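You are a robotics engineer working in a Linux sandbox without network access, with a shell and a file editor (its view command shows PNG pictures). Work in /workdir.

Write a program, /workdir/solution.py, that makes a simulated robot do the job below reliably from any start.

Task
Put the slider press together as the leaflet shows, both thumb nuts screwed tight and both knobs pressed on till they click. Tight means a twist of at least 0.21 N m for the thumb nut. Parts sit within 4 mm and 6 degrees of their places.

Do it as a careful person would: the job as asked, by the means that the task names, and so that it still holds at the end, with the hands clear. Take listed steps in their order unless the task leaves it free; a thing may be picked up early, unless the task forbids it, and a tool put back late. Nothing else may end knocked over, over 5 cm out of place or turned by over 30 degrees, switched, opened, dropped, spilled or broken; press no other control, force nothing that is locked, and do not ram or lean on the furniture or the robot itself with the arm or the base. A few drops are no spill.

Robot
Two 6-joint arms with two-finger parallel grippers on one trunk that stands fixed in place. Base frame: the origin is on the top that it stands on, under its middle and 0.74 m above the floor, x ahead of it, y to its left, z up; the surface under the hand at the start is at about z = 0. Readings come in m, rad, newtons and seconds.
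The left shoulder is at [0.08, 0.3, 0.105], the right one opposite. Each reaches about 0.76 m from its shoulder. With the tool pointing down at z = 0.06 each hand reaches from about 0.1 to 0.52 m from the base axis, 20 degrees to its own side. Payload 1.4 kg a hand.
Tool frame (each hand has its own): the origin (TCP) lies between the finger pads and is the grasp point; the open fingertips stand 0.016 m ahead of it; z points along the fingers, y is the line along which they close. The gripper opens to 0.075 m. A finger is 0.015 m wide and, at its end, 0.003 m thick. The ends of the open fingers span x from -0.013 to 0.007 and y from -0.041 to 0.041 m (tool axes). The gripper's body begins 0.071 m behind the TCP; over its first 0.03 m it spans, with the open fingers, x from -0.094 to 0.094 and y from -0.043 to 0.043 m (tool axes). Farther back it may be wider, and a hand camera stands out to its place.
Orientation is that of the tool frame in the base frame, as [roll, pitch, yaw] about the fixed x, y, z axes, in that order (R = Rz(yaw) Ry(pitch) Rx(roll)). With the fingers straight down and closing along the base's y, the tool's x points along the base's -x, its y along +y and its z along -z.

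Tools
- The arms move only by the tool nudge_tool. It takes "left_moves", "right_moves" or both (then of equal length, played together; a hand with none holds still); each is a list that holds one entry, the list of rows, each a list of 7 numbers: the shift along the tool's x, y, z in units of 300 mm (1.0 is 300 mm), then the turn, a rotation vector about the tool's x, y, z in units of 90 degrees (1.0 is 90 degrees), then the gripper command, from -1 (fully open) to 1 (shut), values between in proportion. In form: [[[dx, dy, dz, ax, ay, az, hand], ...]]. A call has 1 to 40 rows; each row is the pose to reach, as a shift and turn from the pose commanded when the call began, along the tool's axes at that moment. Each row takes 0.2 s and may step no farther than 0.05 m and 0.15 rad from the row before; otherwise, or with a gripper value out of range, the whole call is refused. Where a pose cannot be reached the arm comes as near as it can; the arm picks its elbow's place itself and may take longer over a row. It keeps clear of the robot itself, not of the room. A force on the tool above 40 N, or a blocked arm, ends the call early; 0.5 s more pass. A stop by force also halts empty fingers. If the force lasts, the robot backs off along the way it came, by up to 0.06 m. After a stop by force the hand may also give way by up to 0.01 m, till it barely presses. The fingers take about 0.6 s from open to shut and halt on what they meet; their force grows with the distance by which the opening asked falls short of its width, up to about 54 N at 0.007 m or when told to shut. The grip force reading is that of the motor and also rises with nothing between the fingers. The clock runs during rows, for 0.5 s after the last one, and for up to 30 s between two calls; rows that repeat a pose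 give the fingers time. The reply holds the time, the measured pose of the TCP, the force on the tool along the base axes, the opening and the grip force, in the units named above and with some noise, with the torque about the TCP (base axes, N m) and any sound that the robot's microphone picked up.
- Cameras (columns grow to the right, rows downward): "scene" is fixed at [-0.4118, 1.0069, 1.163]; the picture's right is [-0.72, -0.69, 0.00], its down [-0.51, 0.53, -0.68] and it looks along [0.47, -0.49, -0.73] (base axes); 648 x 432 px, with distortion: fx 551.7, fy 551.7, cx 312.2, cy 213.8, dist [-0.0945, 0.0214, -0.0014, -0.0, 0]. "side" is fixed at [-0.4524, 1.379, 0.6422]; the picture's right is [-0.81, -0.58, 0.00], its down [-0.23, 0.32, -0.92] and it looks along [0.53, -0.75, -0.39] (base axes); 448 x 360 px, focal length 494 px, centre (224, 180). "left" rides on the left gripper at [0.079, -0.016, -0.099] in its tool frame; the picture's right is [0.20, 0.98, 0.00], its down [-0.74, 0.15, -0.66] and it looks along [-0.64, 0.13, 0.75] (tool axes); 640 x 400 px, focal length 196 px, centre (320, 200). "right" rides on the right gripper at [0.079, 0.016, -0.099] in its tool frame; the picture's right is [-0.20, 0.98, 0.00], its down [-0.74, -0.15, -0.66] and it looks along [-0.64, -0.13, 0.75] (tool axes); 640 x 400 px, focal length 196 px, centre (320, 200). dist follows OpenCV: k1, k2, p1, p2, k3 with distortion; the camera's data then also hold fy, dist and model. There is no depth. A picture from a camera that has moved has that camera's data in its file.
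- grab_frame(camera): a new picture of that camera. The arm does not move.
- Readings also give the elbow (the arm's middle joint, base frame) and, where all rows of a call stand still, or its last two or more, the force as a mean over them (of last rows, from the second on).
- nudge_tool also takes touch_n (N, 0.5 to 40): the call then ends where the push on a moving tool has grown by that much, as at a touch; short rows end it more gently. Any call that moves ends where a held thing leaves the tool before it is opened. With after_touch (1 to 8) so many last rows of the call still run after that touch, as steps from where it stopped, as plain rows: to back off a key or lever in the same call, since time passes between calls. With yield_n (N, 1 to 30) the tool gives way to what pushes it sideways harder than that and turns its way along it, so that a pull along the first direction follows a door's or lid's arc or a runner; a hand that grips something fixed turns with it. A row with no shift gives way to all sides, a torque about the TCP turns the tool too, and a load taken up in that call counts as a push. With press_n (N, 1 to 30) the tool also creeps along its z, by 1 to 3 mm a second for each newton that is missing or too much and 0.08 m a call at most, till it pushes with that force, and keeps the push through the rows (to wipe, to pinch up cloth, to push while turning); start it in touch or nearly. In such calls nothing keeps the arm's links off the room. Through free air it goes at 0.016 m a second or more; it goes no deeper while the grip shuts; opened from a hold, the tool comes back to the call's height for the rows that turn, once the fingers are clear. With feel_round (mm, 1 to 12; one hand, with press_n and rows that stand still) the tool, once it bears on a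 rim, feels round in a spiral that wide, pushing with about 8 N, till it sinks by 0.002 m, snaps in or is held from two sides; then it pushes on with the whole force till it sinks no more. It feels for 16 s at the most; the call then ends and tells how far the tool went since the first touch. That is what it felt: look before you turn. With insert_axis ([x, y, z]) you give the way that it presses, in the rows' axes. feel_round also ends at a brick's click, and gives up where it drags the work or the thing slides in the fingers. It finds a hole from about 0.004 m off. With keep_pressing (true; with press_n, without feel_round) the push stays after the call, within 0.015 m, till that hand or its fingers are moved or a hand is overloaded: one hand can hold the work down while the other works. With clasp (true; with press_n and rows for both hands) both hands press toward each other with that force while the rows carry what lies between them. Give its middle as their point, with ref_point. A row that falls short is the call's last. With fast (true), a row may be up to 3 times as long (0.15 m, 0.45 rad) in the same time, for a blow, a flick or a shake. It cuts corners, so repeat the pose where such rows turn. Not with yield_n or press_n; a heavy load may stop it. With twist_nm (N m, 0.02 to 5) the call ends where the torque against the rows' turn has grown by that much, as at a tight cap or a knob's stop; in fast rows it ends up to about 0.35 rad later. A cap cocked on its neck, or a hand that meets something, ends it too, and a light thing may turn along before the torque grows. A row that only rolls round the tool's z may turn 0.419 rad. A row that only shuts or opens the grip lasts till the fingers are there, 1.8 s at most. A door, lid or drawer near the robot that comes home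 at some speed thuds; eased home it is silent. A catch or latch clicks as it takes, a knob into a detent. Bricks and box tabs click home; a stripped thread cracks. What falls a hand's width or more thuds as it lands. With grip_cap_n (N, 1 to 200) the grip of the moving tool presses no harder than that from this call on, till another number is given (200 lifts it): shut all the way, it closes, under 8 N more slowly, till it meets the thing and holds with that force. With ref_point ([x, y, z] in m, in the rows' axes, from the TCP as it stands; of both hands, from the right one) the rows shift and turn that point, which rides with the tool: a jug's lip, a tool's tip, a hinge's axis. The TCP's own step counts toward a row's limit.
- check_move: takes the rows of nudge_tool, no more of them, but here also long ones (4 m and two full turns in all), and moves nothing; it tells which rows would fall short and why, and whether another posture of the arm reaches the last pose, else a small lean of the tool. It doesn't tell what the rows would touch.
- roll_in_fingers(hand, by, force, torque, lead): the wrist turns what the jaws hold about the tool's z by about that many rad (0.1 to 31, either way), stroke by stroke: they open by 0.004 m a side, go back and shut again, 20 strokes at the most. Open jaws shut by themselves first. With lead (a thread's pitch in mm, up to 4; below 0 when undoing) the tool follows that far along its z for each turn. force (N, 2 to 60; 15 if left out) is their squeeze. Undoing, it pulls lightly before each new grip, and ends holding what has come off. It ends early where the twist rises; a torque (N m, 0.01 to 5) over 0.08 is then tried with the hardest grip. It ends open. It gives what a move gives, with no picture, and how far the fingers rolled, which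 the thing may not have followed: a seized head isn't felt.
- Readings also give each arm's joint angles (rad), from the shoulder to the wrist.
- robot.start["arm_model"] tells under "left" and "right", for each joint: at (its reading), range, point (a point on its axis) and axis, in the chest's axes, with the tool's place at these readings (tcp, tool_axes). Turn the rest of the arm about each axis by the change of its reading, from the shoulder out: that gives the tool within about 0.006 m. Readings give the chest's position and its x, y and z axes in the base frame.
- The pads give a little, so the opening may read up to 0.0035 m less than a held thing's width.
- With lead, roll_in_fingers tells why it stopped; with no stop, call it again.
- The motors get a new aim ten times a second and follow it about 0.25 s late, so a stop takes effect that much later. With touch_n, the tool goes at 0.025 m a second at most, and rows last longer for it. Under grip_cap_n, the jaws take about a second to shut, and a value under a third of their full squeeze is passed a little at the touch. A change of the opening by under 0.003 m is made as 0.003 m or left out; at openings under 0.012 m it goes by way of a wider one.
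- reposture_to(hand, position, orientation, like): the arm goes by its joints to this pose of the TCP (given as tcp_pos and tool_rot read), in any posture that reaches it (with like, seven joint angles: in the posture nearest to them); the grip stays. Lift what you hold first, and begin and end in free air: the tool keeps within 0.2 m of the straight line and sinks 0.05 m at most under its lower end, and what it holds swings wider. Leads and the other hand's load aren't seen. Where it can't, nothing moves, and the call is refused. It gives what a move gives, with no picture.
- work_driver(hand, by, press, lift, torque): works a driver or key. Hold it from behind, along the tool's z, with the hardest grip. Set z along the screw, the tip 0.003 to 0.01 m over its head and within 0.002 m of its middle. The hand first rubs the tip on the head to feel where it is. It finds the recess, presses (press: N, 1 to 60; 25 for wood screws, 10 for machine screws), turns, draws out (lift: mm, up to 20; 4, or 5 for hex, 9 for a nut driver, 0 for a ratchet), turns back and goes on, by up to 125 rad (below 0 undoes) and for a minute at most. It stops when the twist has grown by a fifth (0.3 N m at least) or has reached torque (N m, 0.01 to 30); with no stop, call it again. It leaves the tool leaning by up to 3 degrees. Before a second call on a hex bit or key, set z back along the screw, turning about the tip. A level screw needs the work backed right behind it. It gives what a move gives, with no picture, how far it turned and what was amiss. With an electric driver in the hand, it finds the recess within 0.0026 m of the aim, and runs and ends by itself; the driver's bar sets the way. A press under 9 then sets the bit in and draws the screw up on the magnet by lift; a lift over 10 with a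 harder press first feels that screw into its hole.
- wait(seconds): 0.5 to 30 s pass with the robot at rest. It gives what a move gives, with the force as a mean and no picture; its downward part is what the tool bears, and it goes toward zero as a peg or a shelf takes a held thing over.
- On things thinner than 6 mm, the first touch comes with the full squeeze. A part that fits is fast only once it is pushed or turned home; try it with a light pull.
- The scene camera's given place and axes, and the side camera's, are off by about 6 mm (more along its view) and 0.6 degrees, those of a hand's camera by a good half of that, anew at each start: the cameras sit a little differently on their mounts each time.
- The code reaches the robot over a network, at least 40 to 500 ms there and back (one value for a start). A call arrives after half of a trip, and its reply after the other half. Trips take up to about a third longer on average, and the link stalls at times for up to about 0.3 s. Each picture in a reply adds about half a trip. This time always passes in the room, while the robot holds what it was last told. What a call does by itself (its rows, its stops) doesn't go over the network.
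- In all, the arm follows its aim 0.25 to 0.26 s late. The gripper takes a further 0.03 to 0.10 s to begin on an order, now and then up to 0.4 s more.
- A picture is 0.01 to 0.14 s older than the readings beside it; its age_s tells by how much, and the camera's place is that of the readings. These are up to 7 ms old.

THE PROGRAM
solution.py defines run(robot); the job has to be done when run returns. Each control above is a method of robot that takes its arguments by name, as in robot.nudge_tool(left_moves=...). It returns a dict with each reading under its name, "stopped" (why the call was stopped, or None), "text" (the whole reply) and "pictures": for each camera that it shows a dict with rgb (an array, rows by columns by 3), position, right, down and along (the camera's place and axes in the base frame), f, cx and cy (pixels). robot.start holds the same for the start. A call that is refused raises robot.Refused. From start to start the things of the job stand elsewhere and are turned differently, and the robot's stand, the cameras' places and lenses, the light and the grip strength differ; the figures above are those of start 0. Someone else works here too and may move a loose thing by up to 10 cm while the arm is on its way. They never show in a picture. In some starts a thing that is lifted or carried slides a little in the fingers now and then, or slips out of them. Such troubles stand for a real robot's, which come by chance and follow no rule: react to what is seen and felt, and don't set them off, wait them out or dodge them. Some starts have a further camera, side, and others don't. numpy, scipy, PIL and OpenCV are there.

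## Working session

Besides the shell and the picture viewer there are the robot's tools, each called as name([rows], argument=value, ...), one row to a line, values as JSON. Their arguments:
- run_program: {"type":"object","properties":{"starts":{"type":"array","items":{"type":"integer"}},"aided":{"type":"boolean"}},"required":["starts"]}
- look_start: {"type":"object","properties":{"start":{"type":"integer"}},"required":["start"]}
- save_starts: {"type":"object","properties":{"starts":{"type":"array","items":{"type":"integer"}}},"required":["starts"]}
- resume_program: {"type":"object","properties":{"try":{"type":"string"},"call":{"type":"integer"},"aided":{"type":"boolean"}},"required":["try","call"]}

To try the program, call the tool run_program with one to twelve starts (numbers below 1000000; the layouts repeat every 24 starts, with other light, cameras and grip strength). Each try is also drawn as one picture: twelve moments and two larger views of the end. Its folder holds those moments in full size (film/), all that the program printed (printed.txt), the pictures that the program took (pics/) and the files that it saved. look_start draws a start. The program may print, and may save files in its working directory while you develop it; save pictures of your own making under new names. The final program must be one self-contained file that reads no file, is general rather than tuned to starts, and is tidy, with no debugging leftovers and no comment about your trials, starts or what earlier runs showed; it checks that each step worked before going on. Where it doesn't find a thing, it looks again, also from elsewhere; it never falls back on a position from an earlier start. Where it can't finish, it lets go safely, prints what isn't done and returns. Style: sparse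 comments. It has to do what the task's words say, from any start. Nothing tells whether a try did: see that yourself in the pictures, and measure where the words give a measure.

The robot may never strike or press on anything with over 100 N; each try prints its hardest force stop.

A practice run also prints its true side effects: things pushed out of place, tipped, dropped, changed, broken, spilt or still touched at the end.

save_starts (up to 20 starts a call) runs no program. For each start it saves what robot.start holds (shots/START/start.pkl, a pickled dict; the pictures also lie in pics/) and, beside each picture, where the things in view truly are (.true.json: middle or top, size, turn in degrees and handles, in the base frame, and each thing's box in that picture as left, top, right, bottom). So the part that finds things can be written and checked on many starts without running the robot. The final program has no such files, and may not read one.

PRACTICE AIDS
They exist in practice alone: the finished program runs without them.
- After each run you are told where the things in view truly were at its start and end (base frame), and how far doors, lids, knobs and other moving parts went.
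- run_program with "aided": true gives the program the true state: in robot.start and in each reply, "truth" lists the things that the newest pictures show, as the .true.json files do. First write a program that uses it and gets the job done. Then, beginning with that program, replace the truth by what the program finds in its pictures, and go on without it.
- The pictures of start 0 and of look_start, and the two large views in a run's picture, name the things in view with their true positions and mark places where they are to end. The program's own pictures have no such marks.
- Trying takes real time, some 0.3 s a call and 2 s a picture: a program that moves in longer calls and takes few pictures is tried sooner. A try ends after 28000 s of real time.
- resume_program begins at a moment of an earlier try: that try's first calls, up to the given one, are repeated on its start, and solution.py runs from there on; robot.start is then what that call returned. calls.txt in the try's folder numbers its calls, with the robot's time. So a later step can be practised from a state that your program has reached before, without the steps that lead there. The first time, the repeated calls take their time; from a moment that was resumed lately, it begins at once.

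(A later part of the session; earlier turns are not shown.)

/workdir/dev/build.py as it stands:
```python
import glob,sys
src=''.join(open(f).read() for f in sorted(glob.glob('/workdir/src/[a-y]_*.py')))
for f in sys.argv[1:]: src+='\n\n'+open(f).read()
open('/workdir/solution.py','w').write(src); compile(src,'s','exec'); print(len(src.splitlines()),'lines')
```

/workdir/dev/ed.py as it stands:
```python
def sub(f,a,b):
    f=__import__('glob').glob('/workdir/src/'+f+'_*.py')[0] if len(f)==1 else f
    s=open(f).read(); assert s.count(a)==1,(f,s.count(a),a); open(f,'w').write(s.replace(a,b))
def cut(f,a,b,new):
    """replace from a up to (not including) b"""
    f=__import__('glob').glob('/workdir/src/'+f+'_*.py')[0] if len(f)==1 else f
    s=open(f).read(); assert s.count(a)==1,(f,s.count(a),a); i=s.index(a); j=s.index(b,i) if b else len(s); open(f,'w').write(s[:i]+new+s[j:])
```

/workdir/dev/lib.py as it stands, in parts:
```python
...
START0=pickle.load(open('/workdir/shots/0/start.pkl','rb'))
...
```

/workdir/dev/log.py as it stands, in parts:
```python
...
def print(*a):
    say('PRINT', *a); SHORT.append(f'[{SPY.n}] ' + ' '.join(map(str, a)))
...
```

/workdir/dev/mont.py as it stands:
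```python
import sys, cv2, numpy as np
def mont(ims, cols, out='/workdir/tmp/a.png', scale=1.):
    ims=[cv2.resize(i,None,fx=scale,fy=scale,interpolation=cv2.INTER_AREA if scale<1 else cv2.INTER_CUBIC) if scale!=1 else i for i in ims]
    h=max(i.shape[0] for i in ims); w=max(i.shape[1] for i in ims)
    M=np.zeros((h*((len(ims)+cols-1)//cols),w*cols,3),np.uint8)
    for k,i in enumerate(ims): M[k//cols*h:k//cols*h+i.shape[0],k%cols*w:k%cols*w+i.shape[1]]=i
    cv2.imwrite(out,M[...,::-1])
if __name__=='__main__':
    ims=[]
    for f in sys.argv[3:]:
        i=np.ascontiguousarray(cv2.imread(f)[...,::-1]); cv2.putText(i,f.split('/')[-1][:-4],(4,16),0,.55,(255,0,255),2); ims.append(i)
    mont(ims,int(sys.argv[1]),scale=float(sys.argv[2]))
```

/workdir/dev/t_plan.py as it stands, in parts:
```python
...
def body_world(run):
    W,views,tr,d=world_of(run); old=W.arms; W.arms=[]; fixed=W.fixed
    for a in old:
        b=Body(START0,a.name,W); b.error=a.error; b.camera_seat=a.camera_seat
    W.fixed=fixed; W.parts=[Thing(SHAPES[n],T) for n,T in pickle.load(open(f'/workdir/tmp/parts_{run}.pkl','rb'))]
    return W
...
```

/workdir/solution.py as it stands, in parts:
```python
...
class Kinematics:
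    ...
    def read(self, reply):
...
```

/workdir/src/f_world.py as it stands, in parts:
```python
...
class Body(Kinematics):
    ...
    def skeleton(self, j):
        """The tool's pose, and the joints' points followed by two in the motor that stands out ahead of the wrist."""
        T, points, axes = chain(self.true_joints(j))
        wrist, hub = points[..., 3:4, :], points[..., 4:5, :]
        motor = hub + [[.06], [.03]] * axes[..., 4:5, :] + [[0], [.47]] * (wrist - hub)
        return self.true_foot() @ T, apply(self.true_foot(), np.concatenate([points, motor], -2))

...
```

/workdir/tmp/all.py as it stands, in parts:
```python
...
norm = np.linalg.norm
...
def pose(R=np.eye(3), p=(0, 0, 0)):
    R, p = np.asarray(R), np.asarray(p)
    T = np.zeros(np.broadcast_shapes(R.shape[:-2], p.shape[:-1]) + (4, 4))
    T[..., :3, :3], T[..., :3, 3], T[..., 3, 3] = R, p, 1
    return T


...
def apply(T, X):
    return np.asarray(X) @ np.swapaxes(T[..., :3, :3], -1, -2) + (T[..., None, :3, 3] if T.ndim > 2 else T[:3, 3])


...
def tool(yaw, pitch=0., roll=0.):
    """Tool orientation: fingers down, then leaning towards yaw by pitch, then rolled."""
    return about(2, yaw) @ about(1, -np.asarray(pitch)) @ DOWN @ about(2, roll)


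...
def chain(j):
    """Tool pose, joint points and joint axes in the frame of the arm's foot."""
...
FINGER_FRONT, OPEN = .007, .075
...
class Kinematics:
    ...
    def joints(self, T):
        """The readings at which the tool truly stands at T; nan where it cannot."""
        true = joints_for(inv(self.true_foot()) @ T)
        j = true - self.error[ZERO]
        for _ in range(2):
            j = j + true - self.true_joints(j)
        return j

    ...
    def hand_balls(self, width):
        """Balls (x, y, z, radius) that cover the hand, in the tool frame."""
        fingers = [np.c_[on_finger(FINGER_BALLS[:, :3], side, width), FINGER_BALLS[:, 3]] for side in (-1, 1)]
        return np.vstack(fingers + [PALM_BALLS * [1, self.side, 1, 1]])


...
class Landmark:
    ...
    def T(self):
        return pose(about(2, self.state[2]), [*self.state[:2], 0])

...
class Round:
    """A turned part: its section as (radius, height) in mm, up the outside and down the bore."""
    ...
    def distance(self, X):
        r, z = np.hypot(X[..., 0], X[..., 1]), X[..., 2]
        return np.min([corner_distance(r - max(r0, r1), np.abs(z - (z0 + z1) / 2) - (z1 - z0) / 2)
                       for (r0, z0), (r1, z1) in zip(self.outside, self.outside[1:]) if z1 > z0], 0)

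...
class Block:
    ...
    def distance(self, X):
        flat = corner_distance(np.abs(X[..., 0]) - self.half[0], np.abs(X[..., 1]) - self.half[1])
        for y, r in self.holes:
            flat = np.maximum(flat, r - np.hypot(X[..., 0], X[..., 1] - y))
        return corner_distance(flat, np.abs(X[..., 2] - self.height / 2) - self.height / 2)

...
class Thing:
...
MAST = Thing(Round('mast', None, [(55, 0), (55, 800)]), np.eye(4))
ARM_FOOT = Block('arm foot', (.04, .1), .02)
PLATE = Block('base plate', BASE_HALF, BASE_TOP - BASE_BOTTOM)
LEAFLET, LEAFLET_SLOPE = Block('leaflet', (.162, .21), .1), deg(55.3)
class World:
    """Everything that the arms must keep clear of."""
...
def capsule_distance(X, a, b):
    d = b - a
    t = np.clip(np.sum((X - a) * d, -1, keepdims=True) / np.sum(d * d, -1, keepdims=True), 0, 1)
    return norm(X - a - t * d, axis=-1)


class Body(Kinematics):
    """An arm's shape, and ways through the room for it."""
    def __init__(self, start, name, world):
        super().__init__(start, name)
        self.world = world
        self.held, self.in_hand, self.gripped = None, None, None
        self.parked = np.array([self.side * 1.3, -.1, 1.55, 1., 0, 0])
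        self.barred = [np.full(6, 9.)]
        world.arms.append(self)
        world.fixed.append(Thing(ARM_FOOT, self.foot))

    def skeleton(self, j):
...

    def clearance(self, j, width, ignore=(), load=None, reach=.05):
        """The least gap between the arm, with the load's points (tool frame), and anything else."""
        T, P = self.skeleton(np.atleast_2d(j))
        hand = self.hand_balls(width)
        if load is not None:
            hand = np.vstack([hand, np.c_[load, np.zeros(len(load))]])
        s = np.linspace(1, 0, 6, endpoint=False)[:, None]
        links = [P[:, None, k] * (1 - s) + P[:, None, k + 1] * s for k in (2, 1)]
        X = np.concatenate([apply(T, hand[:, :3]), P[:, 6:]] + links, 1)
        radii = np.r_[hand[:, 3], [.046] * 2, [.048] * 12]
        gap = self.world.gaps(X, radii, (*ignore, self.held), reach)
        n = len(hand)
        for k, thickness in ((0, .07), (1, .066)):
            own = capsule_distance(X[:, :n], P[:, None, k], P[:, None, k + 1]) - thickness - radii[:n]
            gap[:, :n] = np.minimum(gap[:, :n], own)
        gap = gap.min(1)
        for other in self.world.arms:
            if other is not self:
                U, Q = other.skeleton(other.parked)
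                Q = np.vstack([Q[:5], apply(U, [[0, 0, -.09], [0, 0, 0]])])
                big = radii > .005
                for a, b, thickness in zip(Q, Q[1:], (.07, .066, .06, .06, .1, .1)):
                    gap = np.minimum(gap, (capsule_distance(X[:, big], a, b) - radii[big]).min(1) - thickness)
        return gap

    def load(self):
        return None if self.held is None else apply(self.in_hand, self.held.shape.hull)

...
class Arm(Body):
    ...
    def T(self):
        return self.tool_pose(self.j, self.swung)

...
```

```bash
cd /workdir/dev; cat > t_self8.py <<'E'
from lib import *
oth,J,y,w,T,P,(U,Q),short=pickle.load(open('../tmp/self4.pkl','rb'))
W=World(); L,Rr=[Body(START0,n,W) for n in('left','right')]
for name,H in (('open',np.array([L.hand_balls(.075) for x in w])),('as is',np.array([L.hand_balls(x) for x in w]))):
    X=np.einsum('nij,nkj->nki',T[:,:3,:3],H[...,:3])+T[:,None,:3,3]; r=H[...,3]
    g=np.min([(capsule_distance(X,Q[k],Q[k+1])-r).min(1) for k in (0,1)],0)
    print(name,'other bad',1e3*np.percentile(g[y==2],[1,10,50,90,97,100]),'good',1e3*np.percentile(g[oth&(y==0)],[0,1,10,50]))
    g=(capsule_distance(X,P[:,None,1],P[:,None,2])-r).min(1); print('  own upper good',1e3*np.percentile(g[~oth&(y==0)],[0,1,10,50]))
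E
python3 t_self8.py; cat ../src/e_parts.py | sed -n 1,125p
```

```text
open other bad [23.44 27.08 35.62 48.89 56.24 70.83] good [27.46 31.5  36.77 52.31]
  own upper good [25.59 30.37 42.36 54.99]
as is other bad [22.12 27.71 40.05 54.06 61.78 70.83] good [27.46 30.58 39.09 58.09]
  own upper good [25.59 30.37 42.52 61.13]


# ---------------------------------------------------------------- parts
# A part's origin is the middle of its underside when it stands as the leaflet shows it.

class Round:
    """A turned part: its section as (radius, height) in mm, up the outside and down the bore."""

    def __init__(self, name, colour, outside, bore=()):
        self.name, self.colour = name, colour
        self.outside = np.array(outside) / 1000
        self.section = np.vstack([self.outside, np.array(bore or [(0, outside[-1][1]), (0, outside[0][1])]) / 1000])
        self.radius, self.height = self.outside.max(0)
        a = np.arange(16) * np.pi / 8
        self.hull = np.vstack([np.c_[r * np.cos(a), r * np.sin(a), z + 0 * a] for p, q in zip(self.outside, self.outside[1:])
                               for r, z in np.linspace(p, q, 2 + int(norm(q - p) / .02))])
        self.hull = np.unique(self.hull, axis=0)
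        z = np.linspace(self.outside[0, 1], self.height, 60)
        self.bulk = UP * np.average(z, weights=np.interp(z, *self.outside.T[::-1]) ** 3)
        self.outlines = {}

    def rests(self):
        """The tilts at which it can lie on a flat top."""
        rim = np.vstack([self.outside, self.outside * [-1, 1]])
        rim = rim[cv2.convexHull(np.float32(rim), returnPoints=False).ravel()]
        return sorted(abs(np.arctan2(q[1] - p[1], q[0] - p[0])) for p, q in zip(rim, np.roll(rim, -1, 0))
                      if p[0] + q[0] >= 0 and norm(q - p) > (.015 if self.height > .1 else .004))

    def distance(self, X):
        r, z = np.hypot(X[..., 0], X[..., 1]), X[..., 2]
        return np.min([corner_distance(r - max(r0, r1), np.abs(z - (z0 + z1) / 2) - (z1 - z0) / 2)
                       for (r0, z0), (r1, z1) in zip(self.outside, self.outside[1:]) if z1 > z0], 0)

    def top(self, X):
        r = np.hypot(X[..., 0], X[..., 1])[..., None]
        over = (r >= self.section[-1, 0]) & (r < self.outside[:, 0])
        return np.where(over, self.outside[:, 1], -np.inf).max(-1)

    def hides(self, X, eye):
        d = eye - X
        dz = np.where(np.abs(d[:, 2]) < 1e-7, 1e-7, d[:, 2])
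        (r0, z0), (r1, z1) = self.section.T[..., None], np.roll(self.section, -1, 0).T[..., None]
        ends = np.stack([z0 - X[:, 2] - 1e-7, z1 - X[:, 2] + 1e-7]) / dz
        # Along each ray, within each band of the section: the squared radius less that of the band's cone.
        slope = (r1 - r0) / (ends[1] - ends[0])
        first = r0 - slope * ends[0]
        a, b, c = np.sum(d[:, :2] ** 2, 1), np.sum(X[:, :2] * d[:, :2], 1), np.sum(X[:, :2] ** 2, 1)
        t0, t1 = np.clip(ends.min(0), 0, 1), np.clip(ends.max(0), 0, 1)
        t = np.stack([t0, t1, np.clip((slope * first - b) / (a - slope ** 2 + 1e-15), t0, t1)])
        beyond = a * t * t + 2 * b * t + c - (first + slope * t) ** 2
        return np.any((t1 > t0) & (beyond.min(0) < 0) & (beyond.max(0) > 0), 0)

    def outline(self, eye):
        key = round(np.log(norm(eye)) / .1), round(np.arctan2(np.hypot(*eye[:2]), eye[2]) / .035)
        if key not in self.outlines:
            away, polar = np.exp(key[0] * .1), key[1] * .035 + 1e-3
            self.outlines[key] = np.float32(self.trace(away * np.array([np.sin(polar), 0, np.cos(polar)]), max(.002, away / 70)))
        return self.outlines[key] @ about(2, -np.arctan2(eye[1], eye[0]))

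    def trace(self, eye, step):
        along = unit(np.roll(self.section, -1, 0) - self.section)
        faces = along[:, ::-1] * [1, -1]
        corners = unit(faces + np.roll(faces, 1, 0))
        pieces = []
        for (r, z), (out, up) in zip(self.section, corners):
            if r > 0:
                X, m = circle_outline([0, 0, z], r, eye, int(np.clip(6.3 * r / step, 8, 40)))
                pieces.append((X, m, X * [1, 1, 0] * out / r + up * UP))
        for p, q, (out, up) in zip(self.outside, self.outside[1:], faces):
            turn = (p[0] * out - up * (eye[2] - p[1])) / (out * np.hypot(*eye[:2]) + 1e-9)
            if abs(turn) < .9 and norm(q - p) > .003:
                r, z = np.linspace(p, q, 3 + int(norm(q - p) / step / 1.5))[1:-1].T[..., None]
                for a in np.arctan2(eye[1], eye[0]) + np.arccos(turn) * np.array([-1, 1]):
                    radial = np.array([np.cos(a), np.sin(a), 0])
                    pieces.append((r * radial + z * UP, *[out * radial + up * UP + 0 * z] * 2))
        X, m, lift = (np.vstack(p) for p in zip(*pieces))
        seen = ~self.hides(X + 1e-4 * lift, eye)
        return X[seen], m[seen]


class Block:
    def __init__(self, name, half, height, colour=None, holes=(), rounding=ROUNDING):
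        self.name, self.half, self.height, self.colour, self.holes = name, np.array(half), height, colour, holes
        self.radius, self.rounding, self.bulk = norm(half), rounding, height / 2 * UP
        steps = [np.linspace(-h, h, 2 + int(h / .008)) for h in half]
        self.hull = np.stack(np.meshgrid(*steps, [0, height]), -1).reshape(-1, 3)

    def rests(self):
        return [0.]

    def distance(self, X):
        flat = corner_distance(np.abs(X[..., 0]) - self.half[0], np.abs(X[..., 1]) - self.half[1])
        for y, r in self.holes:
            flat = np.maximum(flat, r - np.hypot(X[..., 0], X[..., 1] - y))
        return corner_distance(flat, np.abs(X[..., 2] - self.height / 2) - self.height / 2)

    def top(self, X):
        return np.where(np.all(np.abs(X[..., :2]) < self.half - .002, -1), self.height, -np.inf)

    def hides(self, X, eye):
        d = eye - X
        ends = (np.array([[*-self.half, 0], [*self.half, self.height]])[:, None] - X) / np.where(d == 0, 1e-9, d)
        return np.maximum(ends.min(0).max(1), 0) < np.minimum(ends.max(0).min(1), 1)

    def outline(self, eye):
        if eye[2] < self.height / 2:
            X, m = self.outline(eye * [1, 1, -1] + self.height * UP)
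            return X * [1, 1, -1] + self.height * UP, m * [1, 1, -1]
        step = max(.002, norm(eye) / 70)
        pieces = [slab_outline(self.half, 0, self.height, self.rounding, eye, 1.5 * step)]
        for y, r in self.holes:
            X, m = circle_outline([0, y, self.height], r, eye, int(np.clip(6.3 * r / step, 10, 24)))
            pieces.append((X, -m))
        return tuple(np.vstack(p) for p in zip(*pieces))


def corner_distance(a, b):
    return np.hypot(np.maximum(a, 0), np.maximum(b, 0)) + np.minimum(np.maximum(a, b), 0)


POST_Y, POST_SHOULDER, POST_TOP = .106, .103, .129
DISC = Round('disc', 'white', [(25.5, 0), (25.5, 12)])
RING = Round('ring', None, [(29.85, 0), (29.85, 42)], [(27.35, 42), (27.35, 0)])
PLUNGER = Round('plunger', 'white', [(25.7, 0), (25.7, 12.4), (5.95, 12.4), (5.95, 104.4), (4.4, 106.3)])
NUT = Round('thumb nut', None, [(7.5, 0), (7.5, 4.2), (13.4, 4.2), (14.9, 5.2), (14.9, 15)], [(4.3, 15), (4.3, 0)])
```

```bash
cd /workdir/dev; cat > e.py <<'E'
from ed import *
sub('f',"ARM_FOOT = Block('arm foot', (.04, .1), .02)\n","ARM_FOOT = Block('foot plate', (.021, .092), .048), Round('foot', None, [(44, 0), (44, 101)])\n")
sub('f',"        world.fixed.append(Thing(ARM_FOOT, self.foot))\n","        world.fixed += [Thing(shape, self.foot) for shape in ARM_FOOT]\n")
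sub('f',"""        for k, thickness in ((0, .07), (1, .066)):
            own = capsule_distance(X[:, :n], P[:, None, k], P[:, None, k + 1]) - thickness - radii[:n]
            gap[:, :n] = np.minimum(gap[:, :n], own)
        gap = gap.min(1)
""","""        own = capsule_distance(X[:, :n], P[:, None, 1], P[:, None, 2]) - .045 - radii[:n]
        gap = np.minimum(np.minimum(gap.min(1), own.min(1)), self.leeway(np.atleast_2d(j)))
""")
sub('f',"(.07, .066, .06, .06, .1, .1)","(.06, .06, .06, .06, .1, .1)")
sub('f',"""    def clearance(self""","""    def leeway(self, j):
        \"\"\"The robot itself keeps the open hand, as it reads, well off the arms' feet: the room left, reckoned warily.\"\"\"
        T, hand, room = self.foot @ chain(j)[0], self.hand_balls(OPEN), np.ones(len(j))
        for arm in self.world.arms:
            near = norm(T[:, :3, 3] - arm.foot[:3, 3], axis=1) < .28
            if near.any():
                X = apply(T[near], hand[:, :3]) - arm.foot[:3, 3]
                room[near] = .4 * ((np.minimum(*(shape.distance(X) for shape in ARM_FOOT)) - hand[:, 3]).min(1) - .015)
        return room

    def clearance(self""")
E
python3 e.py; cat t_plan.py; time python3 t_plan.py 64 52
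```

```text
from t_find import *
def body_world(run):
    W,views,tr,d=world_of(run); old=W.arms; W.arms=[]; fixed=W.fixed
    for a in old:
        b=Body(START0,a.name,W); b.error=a.error; b.camera_seat=a.camera_seat
    W.fixed=fixed; W.parts=[Thing(SHAPES[n],T) for n,T in pickle.load(open(f'/workdir/tmp/parts_{run}.pkl','rb'))]
    return W
def sim(run):
    W=body_world(run); out=f'{run[-2:]}({int(run.split("start")[-1])%24 if "start" in run else 1}) '; t0=time.time()
    for k,shape in enumerate(KIT):
        seat=Seat(shape,(1 if KIT.index(shape)==k else -1)*(-1 if W.base[1,3]>0 else 1)); s=''
        for n in range(7):
            parts=[p for p in W.parts if p.shape is shape and not p.fitted]
            if not parts: s+='?'; break
            G=GRASPS[shape]
            try: m=best_move(W,seat)
            except Trouble: m=types.SimpleNamespace(cost=np.inf,part=parts[0])
            if np.isinf(m.cost):
                s+='INF'; m.part.T=W.base@seat.local; m.part.fitted=True; break
            if n or m.release is not None or m.cost>EASY: s+=f'{m.arm.name[0]}{np.degrees(np.arccos(-(m.part.T@m.grasp)[2,2])):.0f}'
            if m.release is None:
                m.part.T=W.base@seat.local; m.part.fitted=True; s+=f'={m.cost:.0f}' if m.cost>EASY else ''; break
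            m.part.T=m.rest; t=np.degrees(angle_between(m.release[:3,2],UP)); s+='>'+(f'(t{t:.0f})' if t>1 else '')
        if s: out+=f'{shape.name[-4:]} {s}; '
    return out+f'[{time.time()-t0:.0f}s]'
if __name__=='__main__':
    import multiprocessing as mp
    cv2.setNumThreads(1)
    runs=[d.split('/')[-1] for d in sorted(glob.glob('/workdir/runs/02[12]*'))]+['007_start20','011']
    if sys.argv[1:]: runs=[r for r in runs if r[-2:] in sys.argv[1:]]
    with mp.Pool(2) as P:
        for o in P.imap(sim,runs): print(o,flush=True)
64(16) disc l45>l22>l30>l23>l23>l23>l23>; disc l23>l23>l23>l23>l23>l23>l23>; ring l45=6; ring INF; nger l23>INF; nger INF; idge l15>l38=13;  nut INF;  nut INF; bush l38>(t105)l31>(t7)l38; bush INF; knob INF; knob INF; [93s]
52(4) disc INF; disc INF; ring INF; ring INF; nger INF; nger INF; idge INF;  nut INF;  nut INF; bush INF; bush INF; knob INF; knob INF; [24s]
real	1m33.578s
user	1m59.059s
sys	0m0.388s
```

```bash
cd /workdir/dev; cat t_inf.py; cat > t1.py <<'E'
from t_plan import *
for run in ('64','52'):
    run=[d.split('/')[-1] for d in glob.glob('/workdir/runs/02[12]*') if d.endswith(run)][0]
    W=body_world(run); print(run,1e3*W.base[:3,3],np.degrees(np.arctan2(W.base[1,0],W.base[0,0])))
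    for p in W.parts: print('  ',p.shape.name,1e3*p.centre)
    print([(t.shape.name,t.T[:3,3]) for t in W.fixed+W.leaflet])
    a=W.arms[0]; j=a.joints(pose(tool(0,0),[.3,.2,.1]))[None]; print(j,a.leeway(j),a.clearance(j,.05))
E
python3 t1.py
```

```text
from t_plan import *
import inspect
def why(W,part,T):
    G=GRASPS[part.shape]; was=part.T; part.T=T
    for arm in W.arms:
        poses=(T@G.poses); w=np.broadcast_to(G.width[:,None],poses.shape[:2]).ravel(); poses=poses.reshape(-1,4,4); ok=-poses[:,2,2]>np.cos(1.35); poses,w=poses[ok],w[ok]
        path=arm.joints(STRAIGHT_UP@poses[:,None]); ok=(arm.spare(path).min(1)>.02)&(apply(poses,FINGER_BALLS[:,:3])[...,2].min(1)>0)
        if not ok.any(): print(arm.name,'unreachable'); continue
        j=path[ok,0]; c=arm.clearance(j,min(w[0]+NARROW_GAP,OPEN),reach=.01); k=np.argsort(-c)[:3]
        for i in k:
            T_,P=arm.skeleton(j[i]); H=arm.hand_balls(min(w[0]+NARROW_GAP,OPEN)); X=apply(T_,H[:,:3])
            d={t.shape.name:round(1e3*min((t.distance(X)-H[:,3]).min(),9),1) for t in W.things if (t.distance(X)-H[:,3]).min()<.004}
            m={t.shape.name:round(1e3*(t.distance(P[6:])-.046).min(),1) for t in W.things if (t.distance(P[6:])-.046).min()<.004}
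            print(arm.name,round(c[i]*1e3,1),'j',j[i],d,'motor',m,'own',[round(1e3*(capsule_distance(X,P[q],P[q+1])-H[:,3]).min()) for q in(0,1)])
    part.T=was
for run,shape in (('64',NUT),('52',DISC)):
    run=[d.split('/')[-1] for d in sorted(glob.glob('/workdir/runs/02[12]*')) if d.endswith(run)][0]; W=body_world(run); print(run,'base',W.base[:3,3])
    for k,s in enumerate(KIT[:KIT.index(shape)]):
        seat=Seat(s,(1 if KIT.index(s)==k else -1)); p=W.loose(s)[0]; p.T=W.base@seat.local; p.fitted=True
    for p in W.loose(shape):
        print(p.centre*1e3,np.degrees(angle_between(p.axis,UP))); why(W,p,p.T)
021_start64 [351.58 -47.67   0.  ] 0.6032631883078916
   bridge [489.74 409.32  13.96]
   disc [238.77  -1.21   5.41]
   disc [600.83 283.66   5.82]
   plunger [ 262.07 -453.75   18.69]
   ring [160.45 -38.61  21.02]
   plunger [ 441.97 -348.27   18.4 ]
   ring [137.44 113.84  20.82]
   bush [244.38 485.09   7.67]
   thumb nut [ 237.84 -163.      9.43]
   bush [477.36 131.47   7.71]
   knob [ 608.27 -335.72   20.68]
   knob [ 357.48 -201.52   16.95]
   thumb nut [ 141.8  -274.51    9.37]
[('mast', array([0., 0., 0.])), ('leaflet', array([ 0.72, -0.  ,  0.08])), ('foot plate', array([0.06, 0.3 , 0.  ])), ('foot', array([0.06, 0.3 , 0.  ])), ('foot plate', array([ 0.06, -0.3 ,  0.  ])), ('foot', array([ 0.06, -0.3 ,  0.  ]))]
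[[-0.33  0.13  1.79  1.2  -0.05  0.3 ]] [1.] [0.]
022_start52 [345.87 250.65   0.  ] 0.10818912494558221
   bridge [210.17 545.6   13.21]
   bush [467.23 479.54  21.77]
   disc [465.51 293.47   5.59]
   disc [133.44 369.55   6.03]
   thumb nut [ 218.49 -168.08   17.03]
   knob [406.96  68.28  19.86]
   plunger [ 323.34 -196.07   18.4 ]
   ring [583.55 587.25  20.53]
   knob [411.31 -86.5   27.55]
   plunger [461.7  191.68  10.42]
   bush [398.51 781.46  13.03]
   ring [433.53 548.18  28.39]
   thumb nut [ 592.64 -141.45    9.03]
[('mast', array([0., 0., 0.])), ('leaflet', array([0.7 , 0.2 , 0.08])), ('foot plate', array([0.06, 0.3 , 0.  ])), ('foot', array([0.06, 0.3 , 0.  ])), ('foot plate', array([ 0.06, -0.3 ,  0.  ])), ('foot', array([ 0.06, -0.3 ,  0.  ]))]
[[-0.33  0.12  1.81  1.16 -0.01  0.37]] [1.] [0.]
```

```bash
cd /workdir/dev; cat > t1.py <<'E'
from t_plan import *
run=[d.split('/')[-1] for d in glob.glob('/workdir/runs/02[12]*') if d.endswith('64')][0]
W=body_world(run)
a=W.arms[0]; j=a.joints(pose(tool(0,0),[.3,.2,.1]))[None]; print(1e3*a.clearance(j,.05))
T,P=a.skeleton(j); H=a.hand_balls(.05); X=apply(T,H[:,:3]); print(1e3*P)
print('own',1e3*(capsule_distance(X[0],P[0,1],P[0,2])-H[:,3]).min())
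for t in W.things: print(t.shape.name,round(1e3*(t.distance(X[0])-H[:,3]).min()),end='; ')
E
python3 t1.py; sed -n '/def clearance/,/return gap/p' ../src/f_world.py
```

```text
[2.41]
[[[ 60.18 298.86   2.31]
  [ 76.59 292.62 107.75]
  [107.06 280.66 369.71]
  [343.87 199.62 340.4 ]
  [344.   200.   266.4 ]
  [344.   200.   266.4 ]
  [400.76 180.54 266.4 ]
  [372.32 190.09 301.18]]]
own 139.8374865575901
mast 205; leaflet 203; foot plate 187; foot 161; foot plate 421; foot 453; board 400; board 76; base plate 112; post 299; post 92; pad 247; pad 169; bridge 174; disc 173; disc 229; plunger 590; ring 224; plunger 490; ring 143; bush 259; thumb nut 330; bush 148; knob 525; knob 360; thumb nut 454;     def clearance(self, j, width, ignore=(), load=None, reach=.05):
        """The least gap between the arm, with the load's points (tool frame), and anything else."""
        T, P = self.skeleton(np.atleast_2d(j))
        hand = self.hand_balls(width)
        if load is not None:
            hand = np.vstack([hand, np.c_[load, np.zeros(len(load))]])
        s = np.linspace(1, 0, 6, endpoint=False)[:, None]
        links = [P[:, None, k] * (1 - s) + P[:, None, k + 1] * s for k in (2, 1)]
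        X = np.concatenate([apply(T, hand[:, :3]), P[:, 6:]] + links, 1)
        radii = np.r_[hand[:, 3], [.046] * 2, [.048] * 12]
        gap = self.world.gaps(X, radii, (*ignore, self.held), reach)
        n = len(hand)
        own = capsule_distance(X[:, :n], P[:, None, 1], P[:, None, 2]) - .045 - radii[:n]
        gap = np.minimum(np.minimum(gap.min(1), own.min(1)), self.leeway(np.atleast_2d(j)))
        for other in self.world.arms:
            if other is not self:
                U, Q = other.skeleton(other.parked)
                Q = np.vstack([Q[:5], apply(U, [[0, 0, -.09], [0, 0, 0]])])
                big = radii > .005
                for a, b, thickness in zip(Q, Q[1:], (.06, .06, .06, .06, .1, .1)):
                    gap = np.minimum(gap, (capsule_distance(X[:, big], a, b) - radii[big]).min(1) - thickness)
        return gap
```

```bash
cd /workdir/dev; cat > e.py <<'E'
from ed import *
sub('f',"        world.fixed += [Thing(shape, self.foot) for shape in ARM_FOOT]\n","")
E
python3 e.py; time python3 t_plan.py
```

```text
48(0) knob r30>(t97)l52; [12s]
50(2) idge l38>l0; bush l12>(t69)l32; knob l11>(t82)l37; [21s]
51(3) knob r45>(t97)r46; [11s]
55(7) [6s]
57(9) disc l42>l0; ring l39>l0; bush l45>(t97)l45; [20s]
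61(13) [5s]
62(14) bush l7>r15; [8s]
64(16) bush l45>(t97)r52; bush l45>(t97)l45; knob r17>(t75)r37; [55s]
65(17) [8s]
66(18) idge l26>l0;  nut r28>l8; [15s]
69(21) bush l45>(t97)l45; [20s]
71(23) [7s]
52(4)  nut r30>l8; [7s]
53(5) [8s]
54(6) idge l41>l0; [8s]
56(8)  nut r0>l8; [8s]
58(10) idge l44=5;  nut r30>l15; [8s]
59(11) [6s]
60(12) [6s]
63(15) idge l19>l8; [7s]
67(19)  nut r0>l8; [7s]
70(22) nger r5>l8; [10s]
20(20) [5s]
11(1) [6s]
real	2m22.547s
user	4m36.471s
sys	0m1.148s
```

```bash
cd /workdir; cat src/m_look.py src/n_job.py
```

```text
# ---------------------------------------------------------------- looking

# Survey poses about each arm's foot: bearing, distance, height, pitch and roll.
SURVEY = ([(a, .31, .185, .15, 85) for a in (95, 60, 25, -10, -45)] + [(-74, .28, .185, .15, 0)]
          + [(a, .38, .21, .3, 0) for a in (-55, -15, 25)] + [(a, .31, .185, .15, -85) for a in (-55, -20, 15, 50)]
          + [(a, .38, .21, .3, 0) for a in (60, 95)])
SEEN = .35
# How a held part may have slid: aside, down and turning; first the likelier ways.
SLIDES = (list(itertools.product([0], [-.005, 0, .005, .01], [-.2, 0, .2])),
          list(itertools.product([-.005, 0, .005], np.arange(-.005, .04, .005), [-.4, -.2, 0, .2, .4])))


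class Observer:
    """Keeps the world up to date with the hand cameras."""

    def __init__(self, robot):
        self.world = World()
        self.arms = [Arm(robot, name, self.world) for name in ('left', 'right')]
        self.rng, self.surveys = np.random.default_rng(1), 0

    def park(self, keep=None):
        for arm in self.arms:
            if arm is not keep and np.abs(arm.j - arm.parked).max() > .1:
                arm.lift(SAFE_HEIGHT - arm.T[2, 3])
                arm.travel(arm.parked)

    def sweep(self):
        """Views of the whole bench; each later sweep takes them from somewhat other places."""
        views, again = [], min(self.surveys, 1)
        for arm in self.arms:
            self.park(arm)
            arm.lift(SAFE_HEIGHT - arm.T[2, 3])
            for bearing, r, z, pitch, roll in SURVEY:
                a = deg(bearing + again * self.rng.uniform(-15, 15)) * arm.side
                R = tool(a, pitch + .15 * again, deg(roll) * arm.side)
                j = arm.joints(arm.foot @ pose(R, [r * np.cos(a), r * np.sin(a), z + .015 * again]))
                if arm.spare(j) > 0 and arm.clearance(j, OPEN)[0] > .01:
                    arm.travel(j, OPEN)
                    views.append(arm.look())
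            seat_camera(arm, [view for view in views if view.arm is arm])
        self.surveys += 1
        return views

    def survey(self):
        """Calibrates the arms and finds the press, the boards, the leaflet and the loose parts."""
        world = self.world
        for _ in range(3):
            views = self.sweep()
            marks = find_landmarks(views)
            if marks and marks[0].colour == 'red':
                break
        else:
            raise Trouble('the press base is nowhere to be seen')
        calibrate(self.arms, marks, views, (30, 20, 12, 6, 3, 3))
        world.set_base(marks[0].T)
        world.boards = [Thing(Block('board', mark.half, BOARD_TOP), mark.T) for mark in marks[1:]]
        leaflet = find_leaflet(views)
        world.leaflet = [leaflet] if leaflet else world.leaflet
        world.parts = [part for part in world.parts if part.fitted or (
            part.stands and self.still_there(Thing(part.shape, part.T), best_views(views, part.centre), part))]
        find_parts(views, world)
        for part in world.loose():
            if not part.stands and part.shape is not BRIDGE and part in world.parts:
                self.inspect(part)

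    def views_of(self, spot, count):
        views = []
        for arm in self.arms:
            arm.lift(SAFE_HEIGHT - arm.T[2, 3])
        for arm, j in vantages(self.world, spot, self.rng, count):
            self.park(arm)
            arm.travel(j, OPEN)
            views.append(arm.look())
        return views

    def inspect(self, part):
        """Looks from several sides at where a part was thought to be, and takes what lies there from these views."""
        world = self.world
        part.T = world.lay(part.shape, part.T[:3, :3], part.centre)[0]
        spot, views = part.centre, self.views_of(part.centre, 3)
        world.parts.remove(part)
        for other in world.loose():
            near = [view for view in best_views(views, other.centre) if norm(view.eye - other.centre) < .35]
            if len(near) > 1 and not self.still_there(Thing(other.shape, other.T), near, other):
                world.parts.remove(other)
        if part.shape is not BRIDGE:
            world.parts += [found for found in identify(spot, [part.shape], views, world, 2) if found.likeness > .85]
        find_parts(views, world, spot, .2)

    def still_there(self, part, views, itself=None, known=False):
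        """Fits a part that lies still to the views, and tells whether they show it."""
        others, was = [thing for thing in self.world.things if thing is not itself], part.centre
        flat = abs(part.axis[2]) > .9999
        place = [.0008] * 3 if known else [.004, .004, .0004 if flat else .0015]
        fit([part], views, pose(p=was), [*place, *[.005 if flat else .04] * 2, .04], (6, 3, 2), others)
        return agreement(part, views, others) > SEEN and norm(part.centre - was) < .012

    def measure_held(self, view):
        """Finds the held part in the fingers.

        One picture tells its distance poorly, so it is taken to lie as it was gripped unless it has plainly slid.
        """
        arm = view.arm
        others = [thing for thing in self.world.things if thing is not arm.held]
        gripped, grasp_point = arm.T @ arm.gripped, apply(arm.T, ANCHOR)

        def trial(way, aside=0, along=0, turn=0):
            anchor = arm.T @ pose(about(1, np.arctan2(*(way @ arm.T[:3, :3])[[0, 2]])), ANCHOR)
            start = anchor @ pose(p=[aside, 0, along])
            part = Thing(arm.held.shape, start @ pose(about(1, turn)) @ inv(anchor) @ gripped)
            fit([part], [view], start, [.0012, .0003, .004, .008, .06, .02], (6, 3, 2), others)
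            return agreement(part, [view], others), part

        share, part = trial(np.cross(grasp_point - view.eye, arm.T[:3, 1]))
        slid = norm(apply(part.T @ inv(gripped), grasp_point) - grasp_point) > .0025
        if slid:
            share, part = trial(-UP)
        for slides, enough in zip(SLIDES, (.55, .45)):
            if share < enough:
                best = max((trial(-UP, *slide) for slide in slides), key=lambda found: found[0])
                if best[0] > share + .12:
                    (share, part), slid = best, True
        if share < SEEN:
            arm.set_grip(0)
            raise Trouble(f'the {part.shape.name} cannot be made out in the fingers')
        arm.held.T, arm.in_hand = part.T, inv(arm.T) @ part.T
        arm.gripped = arm.in_hand if slid else arm.gripped

    def measure_press(self, view, without=None):
        """The press's pose as this view has it."""
        pieces = [Thing(thing.shape, thing.T) for thing in self.world.assembly if thing is not without]
        others = pieces + [without] * bool(without)
        press = fit(pieces, [view], self.world.base, [.002, .002, .001, .005, .005, .01], (6, 3, 2), others)
        if max(agreement(piece, [view], others) for piece in pieces if piece.shape in (PLATE, BRIDGE)) < .25:
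            raise Astray('the press is not where it was')
        return press

    def sight(self, arm):
        """Measures the held part and the press in one picture; gives the press's pose and the part's on it."""
        view = arm.look()
        self.measure_held(view)
        press = self.measure_press(view, arm.held)
        return press, inv(press) @ arm.held.T

    def locate(self, part, seat, views):
        """The pose on the press of a part that is somewhere on its way down to the seat; None if the views do not show it."""
        world, trials = self.world, []
        for view in views:
            view.C = world.base @ inv(self.measure_press(view, part)) @ view.C
        others = [thing for thing in world.assembly if thing is not part]
        for z in np.arange(seat.home, seat.hover - .008, .003):
            probe = Thing(part.shape, world.base @ pose(p=[*seat.xy, z]))
            play, lean = (.0004, .012) if z < seat.laid + .002 else (.0015, .06)
            fit([probe], views, pose(p=probe.T[:3, 3]), [play, play, .0015, lean, lean, .02], (5, 3, 2), others)
            trials.append((agreement(probe, views, others), play < .001, inv(world.base) @ probe.T))
        share, _, local = max(trials, key=lambda trial: trial[0] + .1 * trial[1])
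        return local if share > .45 else None

    def locate_from_sides(self, part, seat):
        return self.locate(part, seat, self.views_of(apply(self.world.base @ seat.local, part.shape.height * UP), 2))


# ---------------------------------------------------------------- the job

LEAD, TIGHT_TWIST, LEAST_TWIST = .00125, .38, .29
DOWN_WITHIN = .003
# Tries at a part that hangs up: away from the camera, where it is measured worst, and across.
NUDGES = np.array([[0, 0], [0, 0], [-1.3, 0], [1.3, 0], [0, 1.2], [0, -1.2], [-2.8, 0], [2.8, 0]]) / 1000


class Job(Observer):
    def __init__(self, robot):
        super().__init__(robot)
        self.seats = [Seat(shape, 1 if KIT.index(shape) == k else -1) for k, shape in enumerate(KIT)]

    def work(self):
        for arm in self.arms:
            arm.lift(.04, .03)
        for _ in range(2):
            self.survey()
            if not self.world.missing():
                break
        # Of each pair, the seat farther from the shoulders comes first.
        self.seats.sort(key=lambda seat: (KIT.index(seat.shape), abs((self.world.base @ seat.local)[1, 3])))
        self.assemble()

    def assemble(self):
        trouble = None
        for _ in range(120):
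            seat = next((seat for seat in self.seats if not seat.done), None)
            if seat is None:
                return
            if seat.failures > 8:
                break
            try:
                if trouble:
                    self.recover(trouble, seat)
                trouble = None
                self.advance(seat)
            except Trouble as new:
                trouble = new
                seat.failures += 1
                print(f'{seat.name}: {trouble}')
        raise Trouble(f'the {seat.name} could not be fitted')

    def advance(self, seat):
        """Does the next thing that the seat needs."""
        world = self.world
        for part in world.loose(seat.shape):
            if seat.part is None and seat.holds(inv(world.base) @ part.T):
                seat.take(part, inv(world.base) @ part.T, world.base)
        if seat.part is not None:
            if seat.shape is NUT:
                self.tighten(seat)
            elif seat.shape in (BUSH, KNOB):
                self.press_home(seat)
            elif seat.shape is BRIDGE:
                self.check_plungers(seat)
            seat.done, world.heard = True, ''
        elif not world.loose(seat.shape):
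            raise Astray(f'no {seat.shape.name} has been found')
        else:
            move = best_move(world, seat)
            self.pick(move)
            if move.release is None:
                self.insert(move.arm, seat)
            else:
                self.put_down(move.arm, [(move.rest, [move.release])])

    def recover(self, trouble, seat):
        """Frees the hands and finds out again where things are."""
        world = self.world
        for arm in self.arms:
            try:
                self.empty(arm)
            except Lost as lost:
                trouble = lost
        if isinstance(trouble, Lost) and trouble.part in world.parts:
            part, local = trouble.part, None
            part.fitted, seat.part = False, None
            if part.shape is seat.shape and norm(apply(inv(world.base), part.centre)[:2] - seat.xy) < .02:
                local = self.locate_from_sides(part, seat)
            if local is None:
                self.inspect(part)
            else:
                part.T = world.base @ local
        if isinstance(trouble, Astray) or world.missing() or seat.failures % 4 == 0:
            self.survey()

    def empty(self, arm):
        """Takes a hand out of where it is and lays by what it holds."""
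        if arm.held is None:
            if arm.opening == 0:
                arm.release(NARROW_GAP)
            arm.lift(SAFE_HEIGHT - arm.T[2, 3])
        elif arm.held.fitted:
            arm.release(NARROW_GAP)
            arm.lift(HOVER)
        else:
            self.lift_clear(arm)
            self.put_down(arm, [])

    # ------------------------------------------------------------ taking and putting

    def close_on(self, move):
        """Looks at the part from afar and from close by, then grips it."""
        arm, part = move.arm, move.part
        self.park(arm)
        seen = False
        for close in (False, True):
            T = part.T @ move.grasp
            j = arm.reach(shifted(T, HOVER * UP)) if close else arm.outlook(T, move.opening)
            if j is not None:
                arm.travel(j, move.opening)
                seen = self.still_there(part, [arm.look()], known=seen)
                if not seen:
                    raise Lost(part, 'is not where it was')
        T = part.T @ move.grasp
        arm.settle(arm.reach(shifted(T, HOVER * UP)), .002)
        arm.glide(arm.reach(shifted(T, .002 * UP)))
        arm.settle(arm.reach(T), .0008, .6)
        arm.set_grip(0)
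        if not -.005 < arm.width - move.width < .004:
            arm.set_grip(move.opening)
            raise Lost(part, 'was missed by the fingers')
        offset = motion(inv(move.grasp), inv(arm.T) @ part.T)
        arm.held, arm.held_width = part, arm.width
        arm.in_hand = arm.gripped = moved(inv(move.grasp), offset * [1, 0, 1, 0, 1, 0])

    def lift_clear(self, arm):
        """Lifts the held part off whatever it stands on or in."""
        part = arm.held
        around = [thing.bounds[1][2] for thing in self.world.assembly
                  if thing.distance(apply(part.T, part.shape.hull)).min() < .008]
        arm.lift(max([HOVER] + [top + .006 - part.bounds[0][2] for top in around]))

    def pick(self, move):
        self.close_on(move)
        for _ in range(3):
            self.lift_clear(move.arm)
            expected = move.part.bounds[0][2]
            self.measure_held(move.arm.look())
            if move.part.bounds[0][2] > expected - .008:
                break

    def best_spin(self, arm, T, **how):
        """The turn about its axis with which the held part is best taken to T; None if there is none."""
        spins = GRASPS[arm.held.shape].spins
        cost = tool_costs(arm, T @ spins @ inv(arm.in_hand), arm.width, margin=-.0005, **how)
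        return spins[cost.argmin()] if cost.min() < np.inf else None

    def put_down(self, arm, choices):
        """Lays the held part by as planned or, failing that, in the first way that works."""
        world, part = self.world, arm.held
        places, cramped = free_places(world, part)
        places = places[np.argsort(cramped + 3 * norm(places - part.centre, axis=1))[:60:6]]
        as_held = [(T, [shifted(T, z * UP)]) for z in (0, .006, .015) for T in world.lay(part.shape, part.T[:3, :3], places)]
        for rest, releases in itertools.chain(choices, stages(world, part), as_held):
            spin = self.best_spin(arm, releases[0])
            if spin is not None:
                break
        else:
            raise Trouble(f'there is no room to lay the {part.shape.name} down')

        def goal(z):
            return arm.reach(shifted(releases[0] @ spin, z * UP) @ inv(arm.in_hand))

        arm.travel(goal(HOVER))
        self.measure_held(arm.look())
        arm.glide(goal(.005))
        arm.lower(goal, .005, -.0015)
        arm.release(GAP)
        part.T = rest
        arm.lift(max(HOVER, part.bounds[1][2] + .025 - arm.T[2, 3]))
        if part.shape is not BRIDGE and min(rest[2, 2], releases[0][2, 2]) < .999:
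            self.inspect(part)

    # ------------------------------------------------------------ fitting

    def insert(self, arm, seat):
        """Lays the held part on its seat, checking at each place where it could hang up."""
        world, part = self.world, arm.held
        spin = self.best_spin(arm, world.base @ seat.local, **seat.access(world.base))
        if spin is None:
            raise Trouble(f'the {part.shape.name} sits badly in the fingers')
        press, xy = world.base, seat.xy

        def tool_at(z):
            return press @ seat.at(xy, z) @ spin @ inv(arm.in_hand)

        def goal(z):
            return arm.reach(tool_at(z))

        j = arm.outlook(tool_at(seat.hover), arm.width) if seat.hover < POST_TOP else None
        if j is not None:
            arm.travel(j)
            self.sight(arm)
        column = arm.joints(np.array([tool_at(seat.hover + rise) for rise in (0, .007, .014, .021)]))
        column = column[np.cumprod(arm.spare(column) > .04) > 0]
        free = np.cumprod(arm.clearance(column, arm.width, load=arm.load()) > .003) > 0 if len(column) else []
        arm.travel(column[free][-1] if any(free) else goal(seat.hover))
        press, local = self.sight(arm)
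        ray = apply(inv(press), apply(arm.T, arm.camera_in_tool()[:3, 3])) - local[:3, 3]
        nudges = NUDGES @ about(2, np.arctan2(-ray[1], -ray[0]))[:2, :2].T
        for gate, meets in seat.gates:
            for nudge in nudges:
                xy = self.middle_of(meets, seat) + nudge
                for _ in range(3):
                    arm.glide(goal(gate + .004), .003)
                    arm.settle(goal(gate + .004), .0007, .7)
                    press, local = self.sight(arm)
                    ends = part.shape.hull[[0, -1]] * [1, 1, 0]
                    if norm((apply(local, ends) - apply(seat.at(xy, gate + .004) @ spin, ends))[:, :2], axis=1).max() < .001:
                        break
                depth = max(gate - .008, seat.laid - .003)
                arm.lower(goal, gate + .004, depth)
                press, local = self.sight(arm)
                if local[2, 3] < gate - .0022:
                    break
            else:
                raise Trouble(f'the {part.shape.name} hangs up')
        xy = seat.xy if seat.shape is BUSH else xy
        for nudge in nudges[:6]:
            if local[2, 3] < seat.laid + seat.slack:
                break
            xy = xy + nudge
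            arm.lower(goal, local[2, 3] + .003 * nudge.any(), seat.laid - .003)
            press, local = self.sight(arm)
            xy = xy - nudge
        else:
            raise Trouble(f'the {part.shape.name} does not go down')
        arm.glide(goal(local[2, 3]))
        self.leave(arm, part, seat)

    def middle_of(self, shape, seat):
        """Where on the press the earlier part of that shape on the seat's side stands."""
        for other in self.seats:
            if other.shape is shape and other.side == seat.side:
                return apply(inv(self.world.base), other.part.T[:3, 3])[:2]
        return seat.xy

    def leave(self, arm, part, seat, top=np.inf):
        """Lets go of a part on the press and checks that it sits on its seat; looks twice if it seems higher than top."""
        arm.release(NARROW_GAP)
        arm.lift(max(HOVER, part.bounds[1][2] + .025 - arm.T[2, 3]))
        local = self.locate(part, seat, [arm.look()])
        if not seat.holds(local) or local[2, 3] > top:
            local = self.locate_from_sides(part, seat)
        if not seat.holds(local):
            raise Lost(part, 'does not sit on its seat')
        seat.take(part, local, self.world.base)

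    def check_plungers(self, bridge):
        """Makes sure that both plungers stand in the bridge; if one does not, the bridge has to come off again."""
        views = self.views_of(apply(self.world.base, POST_TOP * UP), 2)
        for seat in self.seats:
            if seat.shape is PLUNGER and not (seat.holds(self.locate(seat.part, seat, views))
                                              or seat.holds(self.locate_from_sides(seat.part, seat))):
                for undone in (seat, bridge):
                    undone.part.fitted, undone.part, undone.done = False, None, False
                raise Astray(f'the {seat.name} does not stand in the bridge')

    def holds_on_seat(self, seat):
        """The costs of all grasps on the seated part that also suit it when it is home: by arm, hold and spin."""
        part, world = seat.part, self.world
        home = shifted(part.T, (seat.home - part.T[2, 3]) * UP)
        lifts = pose(p=np.outer([0, .008, part.T[2, 3] - seat.home + HOVER], UP))
        return np.array([grasp_costs(arm, part, home, lifts=lifts, gap=NARROW_GAP, steepest=.75) for arm in world.arms])

    def tighten(self, seat):
        """Screws the nut down stroke by stroke until the twist says that it is tight."""
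        part, costs, grasps = seat.part, self.holds_on_seat(seat), GRASPS[NUT]
        free = np.isfinite(costs)
        runs = np.cumprod([np.roll(free, k, 2) for k in range(14)], 0).sum(0)
        choice = np.where(runs > 2, runs - 12 * np.abs(grasps.pitch)[:, None] - 5 * grasps.cost[:, None], -np.inf)
        if choice.max() == -np.inf:
            raise Trouble('no hand can turn the nut')
        side, hold, spin = np.unravel_index(choice.argmax(), choice.shape)
        arm, span = self.arms[side], deg(10) * (runs[side, hold, spin] - 1)
        self.close_on(Move(0, part, arm, hold, spin, NARROW_GAP))
        press, local = self.sight(arm)
        arm.held, z, opening = None, local[2, 3] - .001, arm.width + NARROW_GAP
        facing, turns = np.arctan2(local[1, 0], local[0, 0]), np.linspace(0, span, 2 + int(span / .12))

        def goal(turn):
            height = max(z - LEAD * turn / (2 * np.pi), seat.home - .001)
            return arm.reach(press @ pose(about(2, facing - turn), [*seat.xy, height]) @ inv(arm.in_hand))

        def twist():
            return arm.reply[arm.name + '_torque'][2]

        idle = []
        for _ in range(int(12 * 2 * np.pi / span)):
            arm.glide(goal(0))
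            arm.set_grip(0)
            if arm.width < .02:
                raise Lost(part, 'is no longer on its stud')
            if arm.play([goal(turn) for turn in turns], twist_nm=.3) is None:
                idle.append(twist())
                turn = span
            else:
                turn = -motion(arm.tool_pose(goal(0)), arm.T)[5]
                # The fingers may creep round on the nut before the full twist is reached.
                for needed in np.maximum(TIGHT_TWIST - .01 * np.arange(30), LEAST_TWIST):
                    if turn > span + .1 or twist() - np.median(idle or [.1]) > needed:
                        break
                    turn += .035
                    arm.play([goal(turn)] * 3)
                if twist() - np.median(idle or [.1]) > needed:
                    break
            arm.set_grip(opening)
            arm.play([goal(t) for t in turns[turns < turn][::-1]])
            z -= LEAD * turn / (2 * np.pi)
        else:
            raise Lost(part, 'does not take on its stud')
        self.leave(arm, part, seat, seat.home + DOWN_WITHIN)
        if seat.seen > seat.home + DOWN_WITHIN:
            raise Trouble('the nut is stiff before it is down')

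    def press_home(self, seat):
        """Pushes the bush down to its flange, or the knob until it clicks."""
        part, costs = seat.part, self.holds_on_seat(seat)

        def clicked():
            return part.shape is KNOB and 'snap' in self.world.heard

        if clicked():
            return
        if costs.min() == np.inf:
            raise Trouble(f'no hand can push the {part.shape.name}')
        side, hold, spin = np.unravel_index(costs.argmin(), costs.shape)
        arm = self.arms[side]
        self.close_on(Move(0, part, arm, hold, spin, NARROW_GAP))
        press, local = self.sight(arm)
        xy, facing = seat.xy if part.shape is BUSH else local[:2, 3], np.arctan2(local[1, 0], local[0, 0])

        def goal(z):
            return arm.reach(press @ pose(about(2, facing), [*xy, z]) @ inv(arm.in_hand))

        def height():
            return apply(inv(press), part.T[:3, 3])[2]

        arm.lower(goal, height(), height() - .003)
        for force in (8, 14, 20, 25, 25) + (30, 34, 34) * (part.shape is KNOB or seat.failures > 0):
            if clicked() or arm.bear_down(goal(height()), force):
                break
        arm.glide(goal(seat.home), .005)
        self.leave(arm, part, seat, seat.home + DOWN_WITHIN if part.shape is BUSH else np.inf)
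        if not (clicked() or part.shape is BUSH and seat.seen < seat.home + DOWN_WITHIN):
            raise Trouble(f'the {part.shape.name} has not gone home')

    def finish(self):
        """Leaves both hands empty and clear of the press."""
        for arm in self.arms:
            try:
                if arm.held is not None:
                    self.empty(arm)
            except Trouble as trouble:
                print(trouble)
        self.park()


def run(robot):
    job = Job(robot)
    for step in (job.work, job.finish):
        try:
            step()
        except Trouble as trouble:
            print(f'Stopped: {trouble}.')
    undone = [seat.name for seat in job.seats if not seat.done]
    print('Not done: ' + ', '.join(undone) + '.' if undone else 'The press is together.')
```

```bash
cd /workdir; python3 dev/build.py dev/log.py; wc -l solution.py; python3 -c "import ast;ast.parse(open('solution.py').read())"; rm -rf tmp/src_027; cp -r src tmp/src_027
```

```text
2312 lines
2312 solution.py
```

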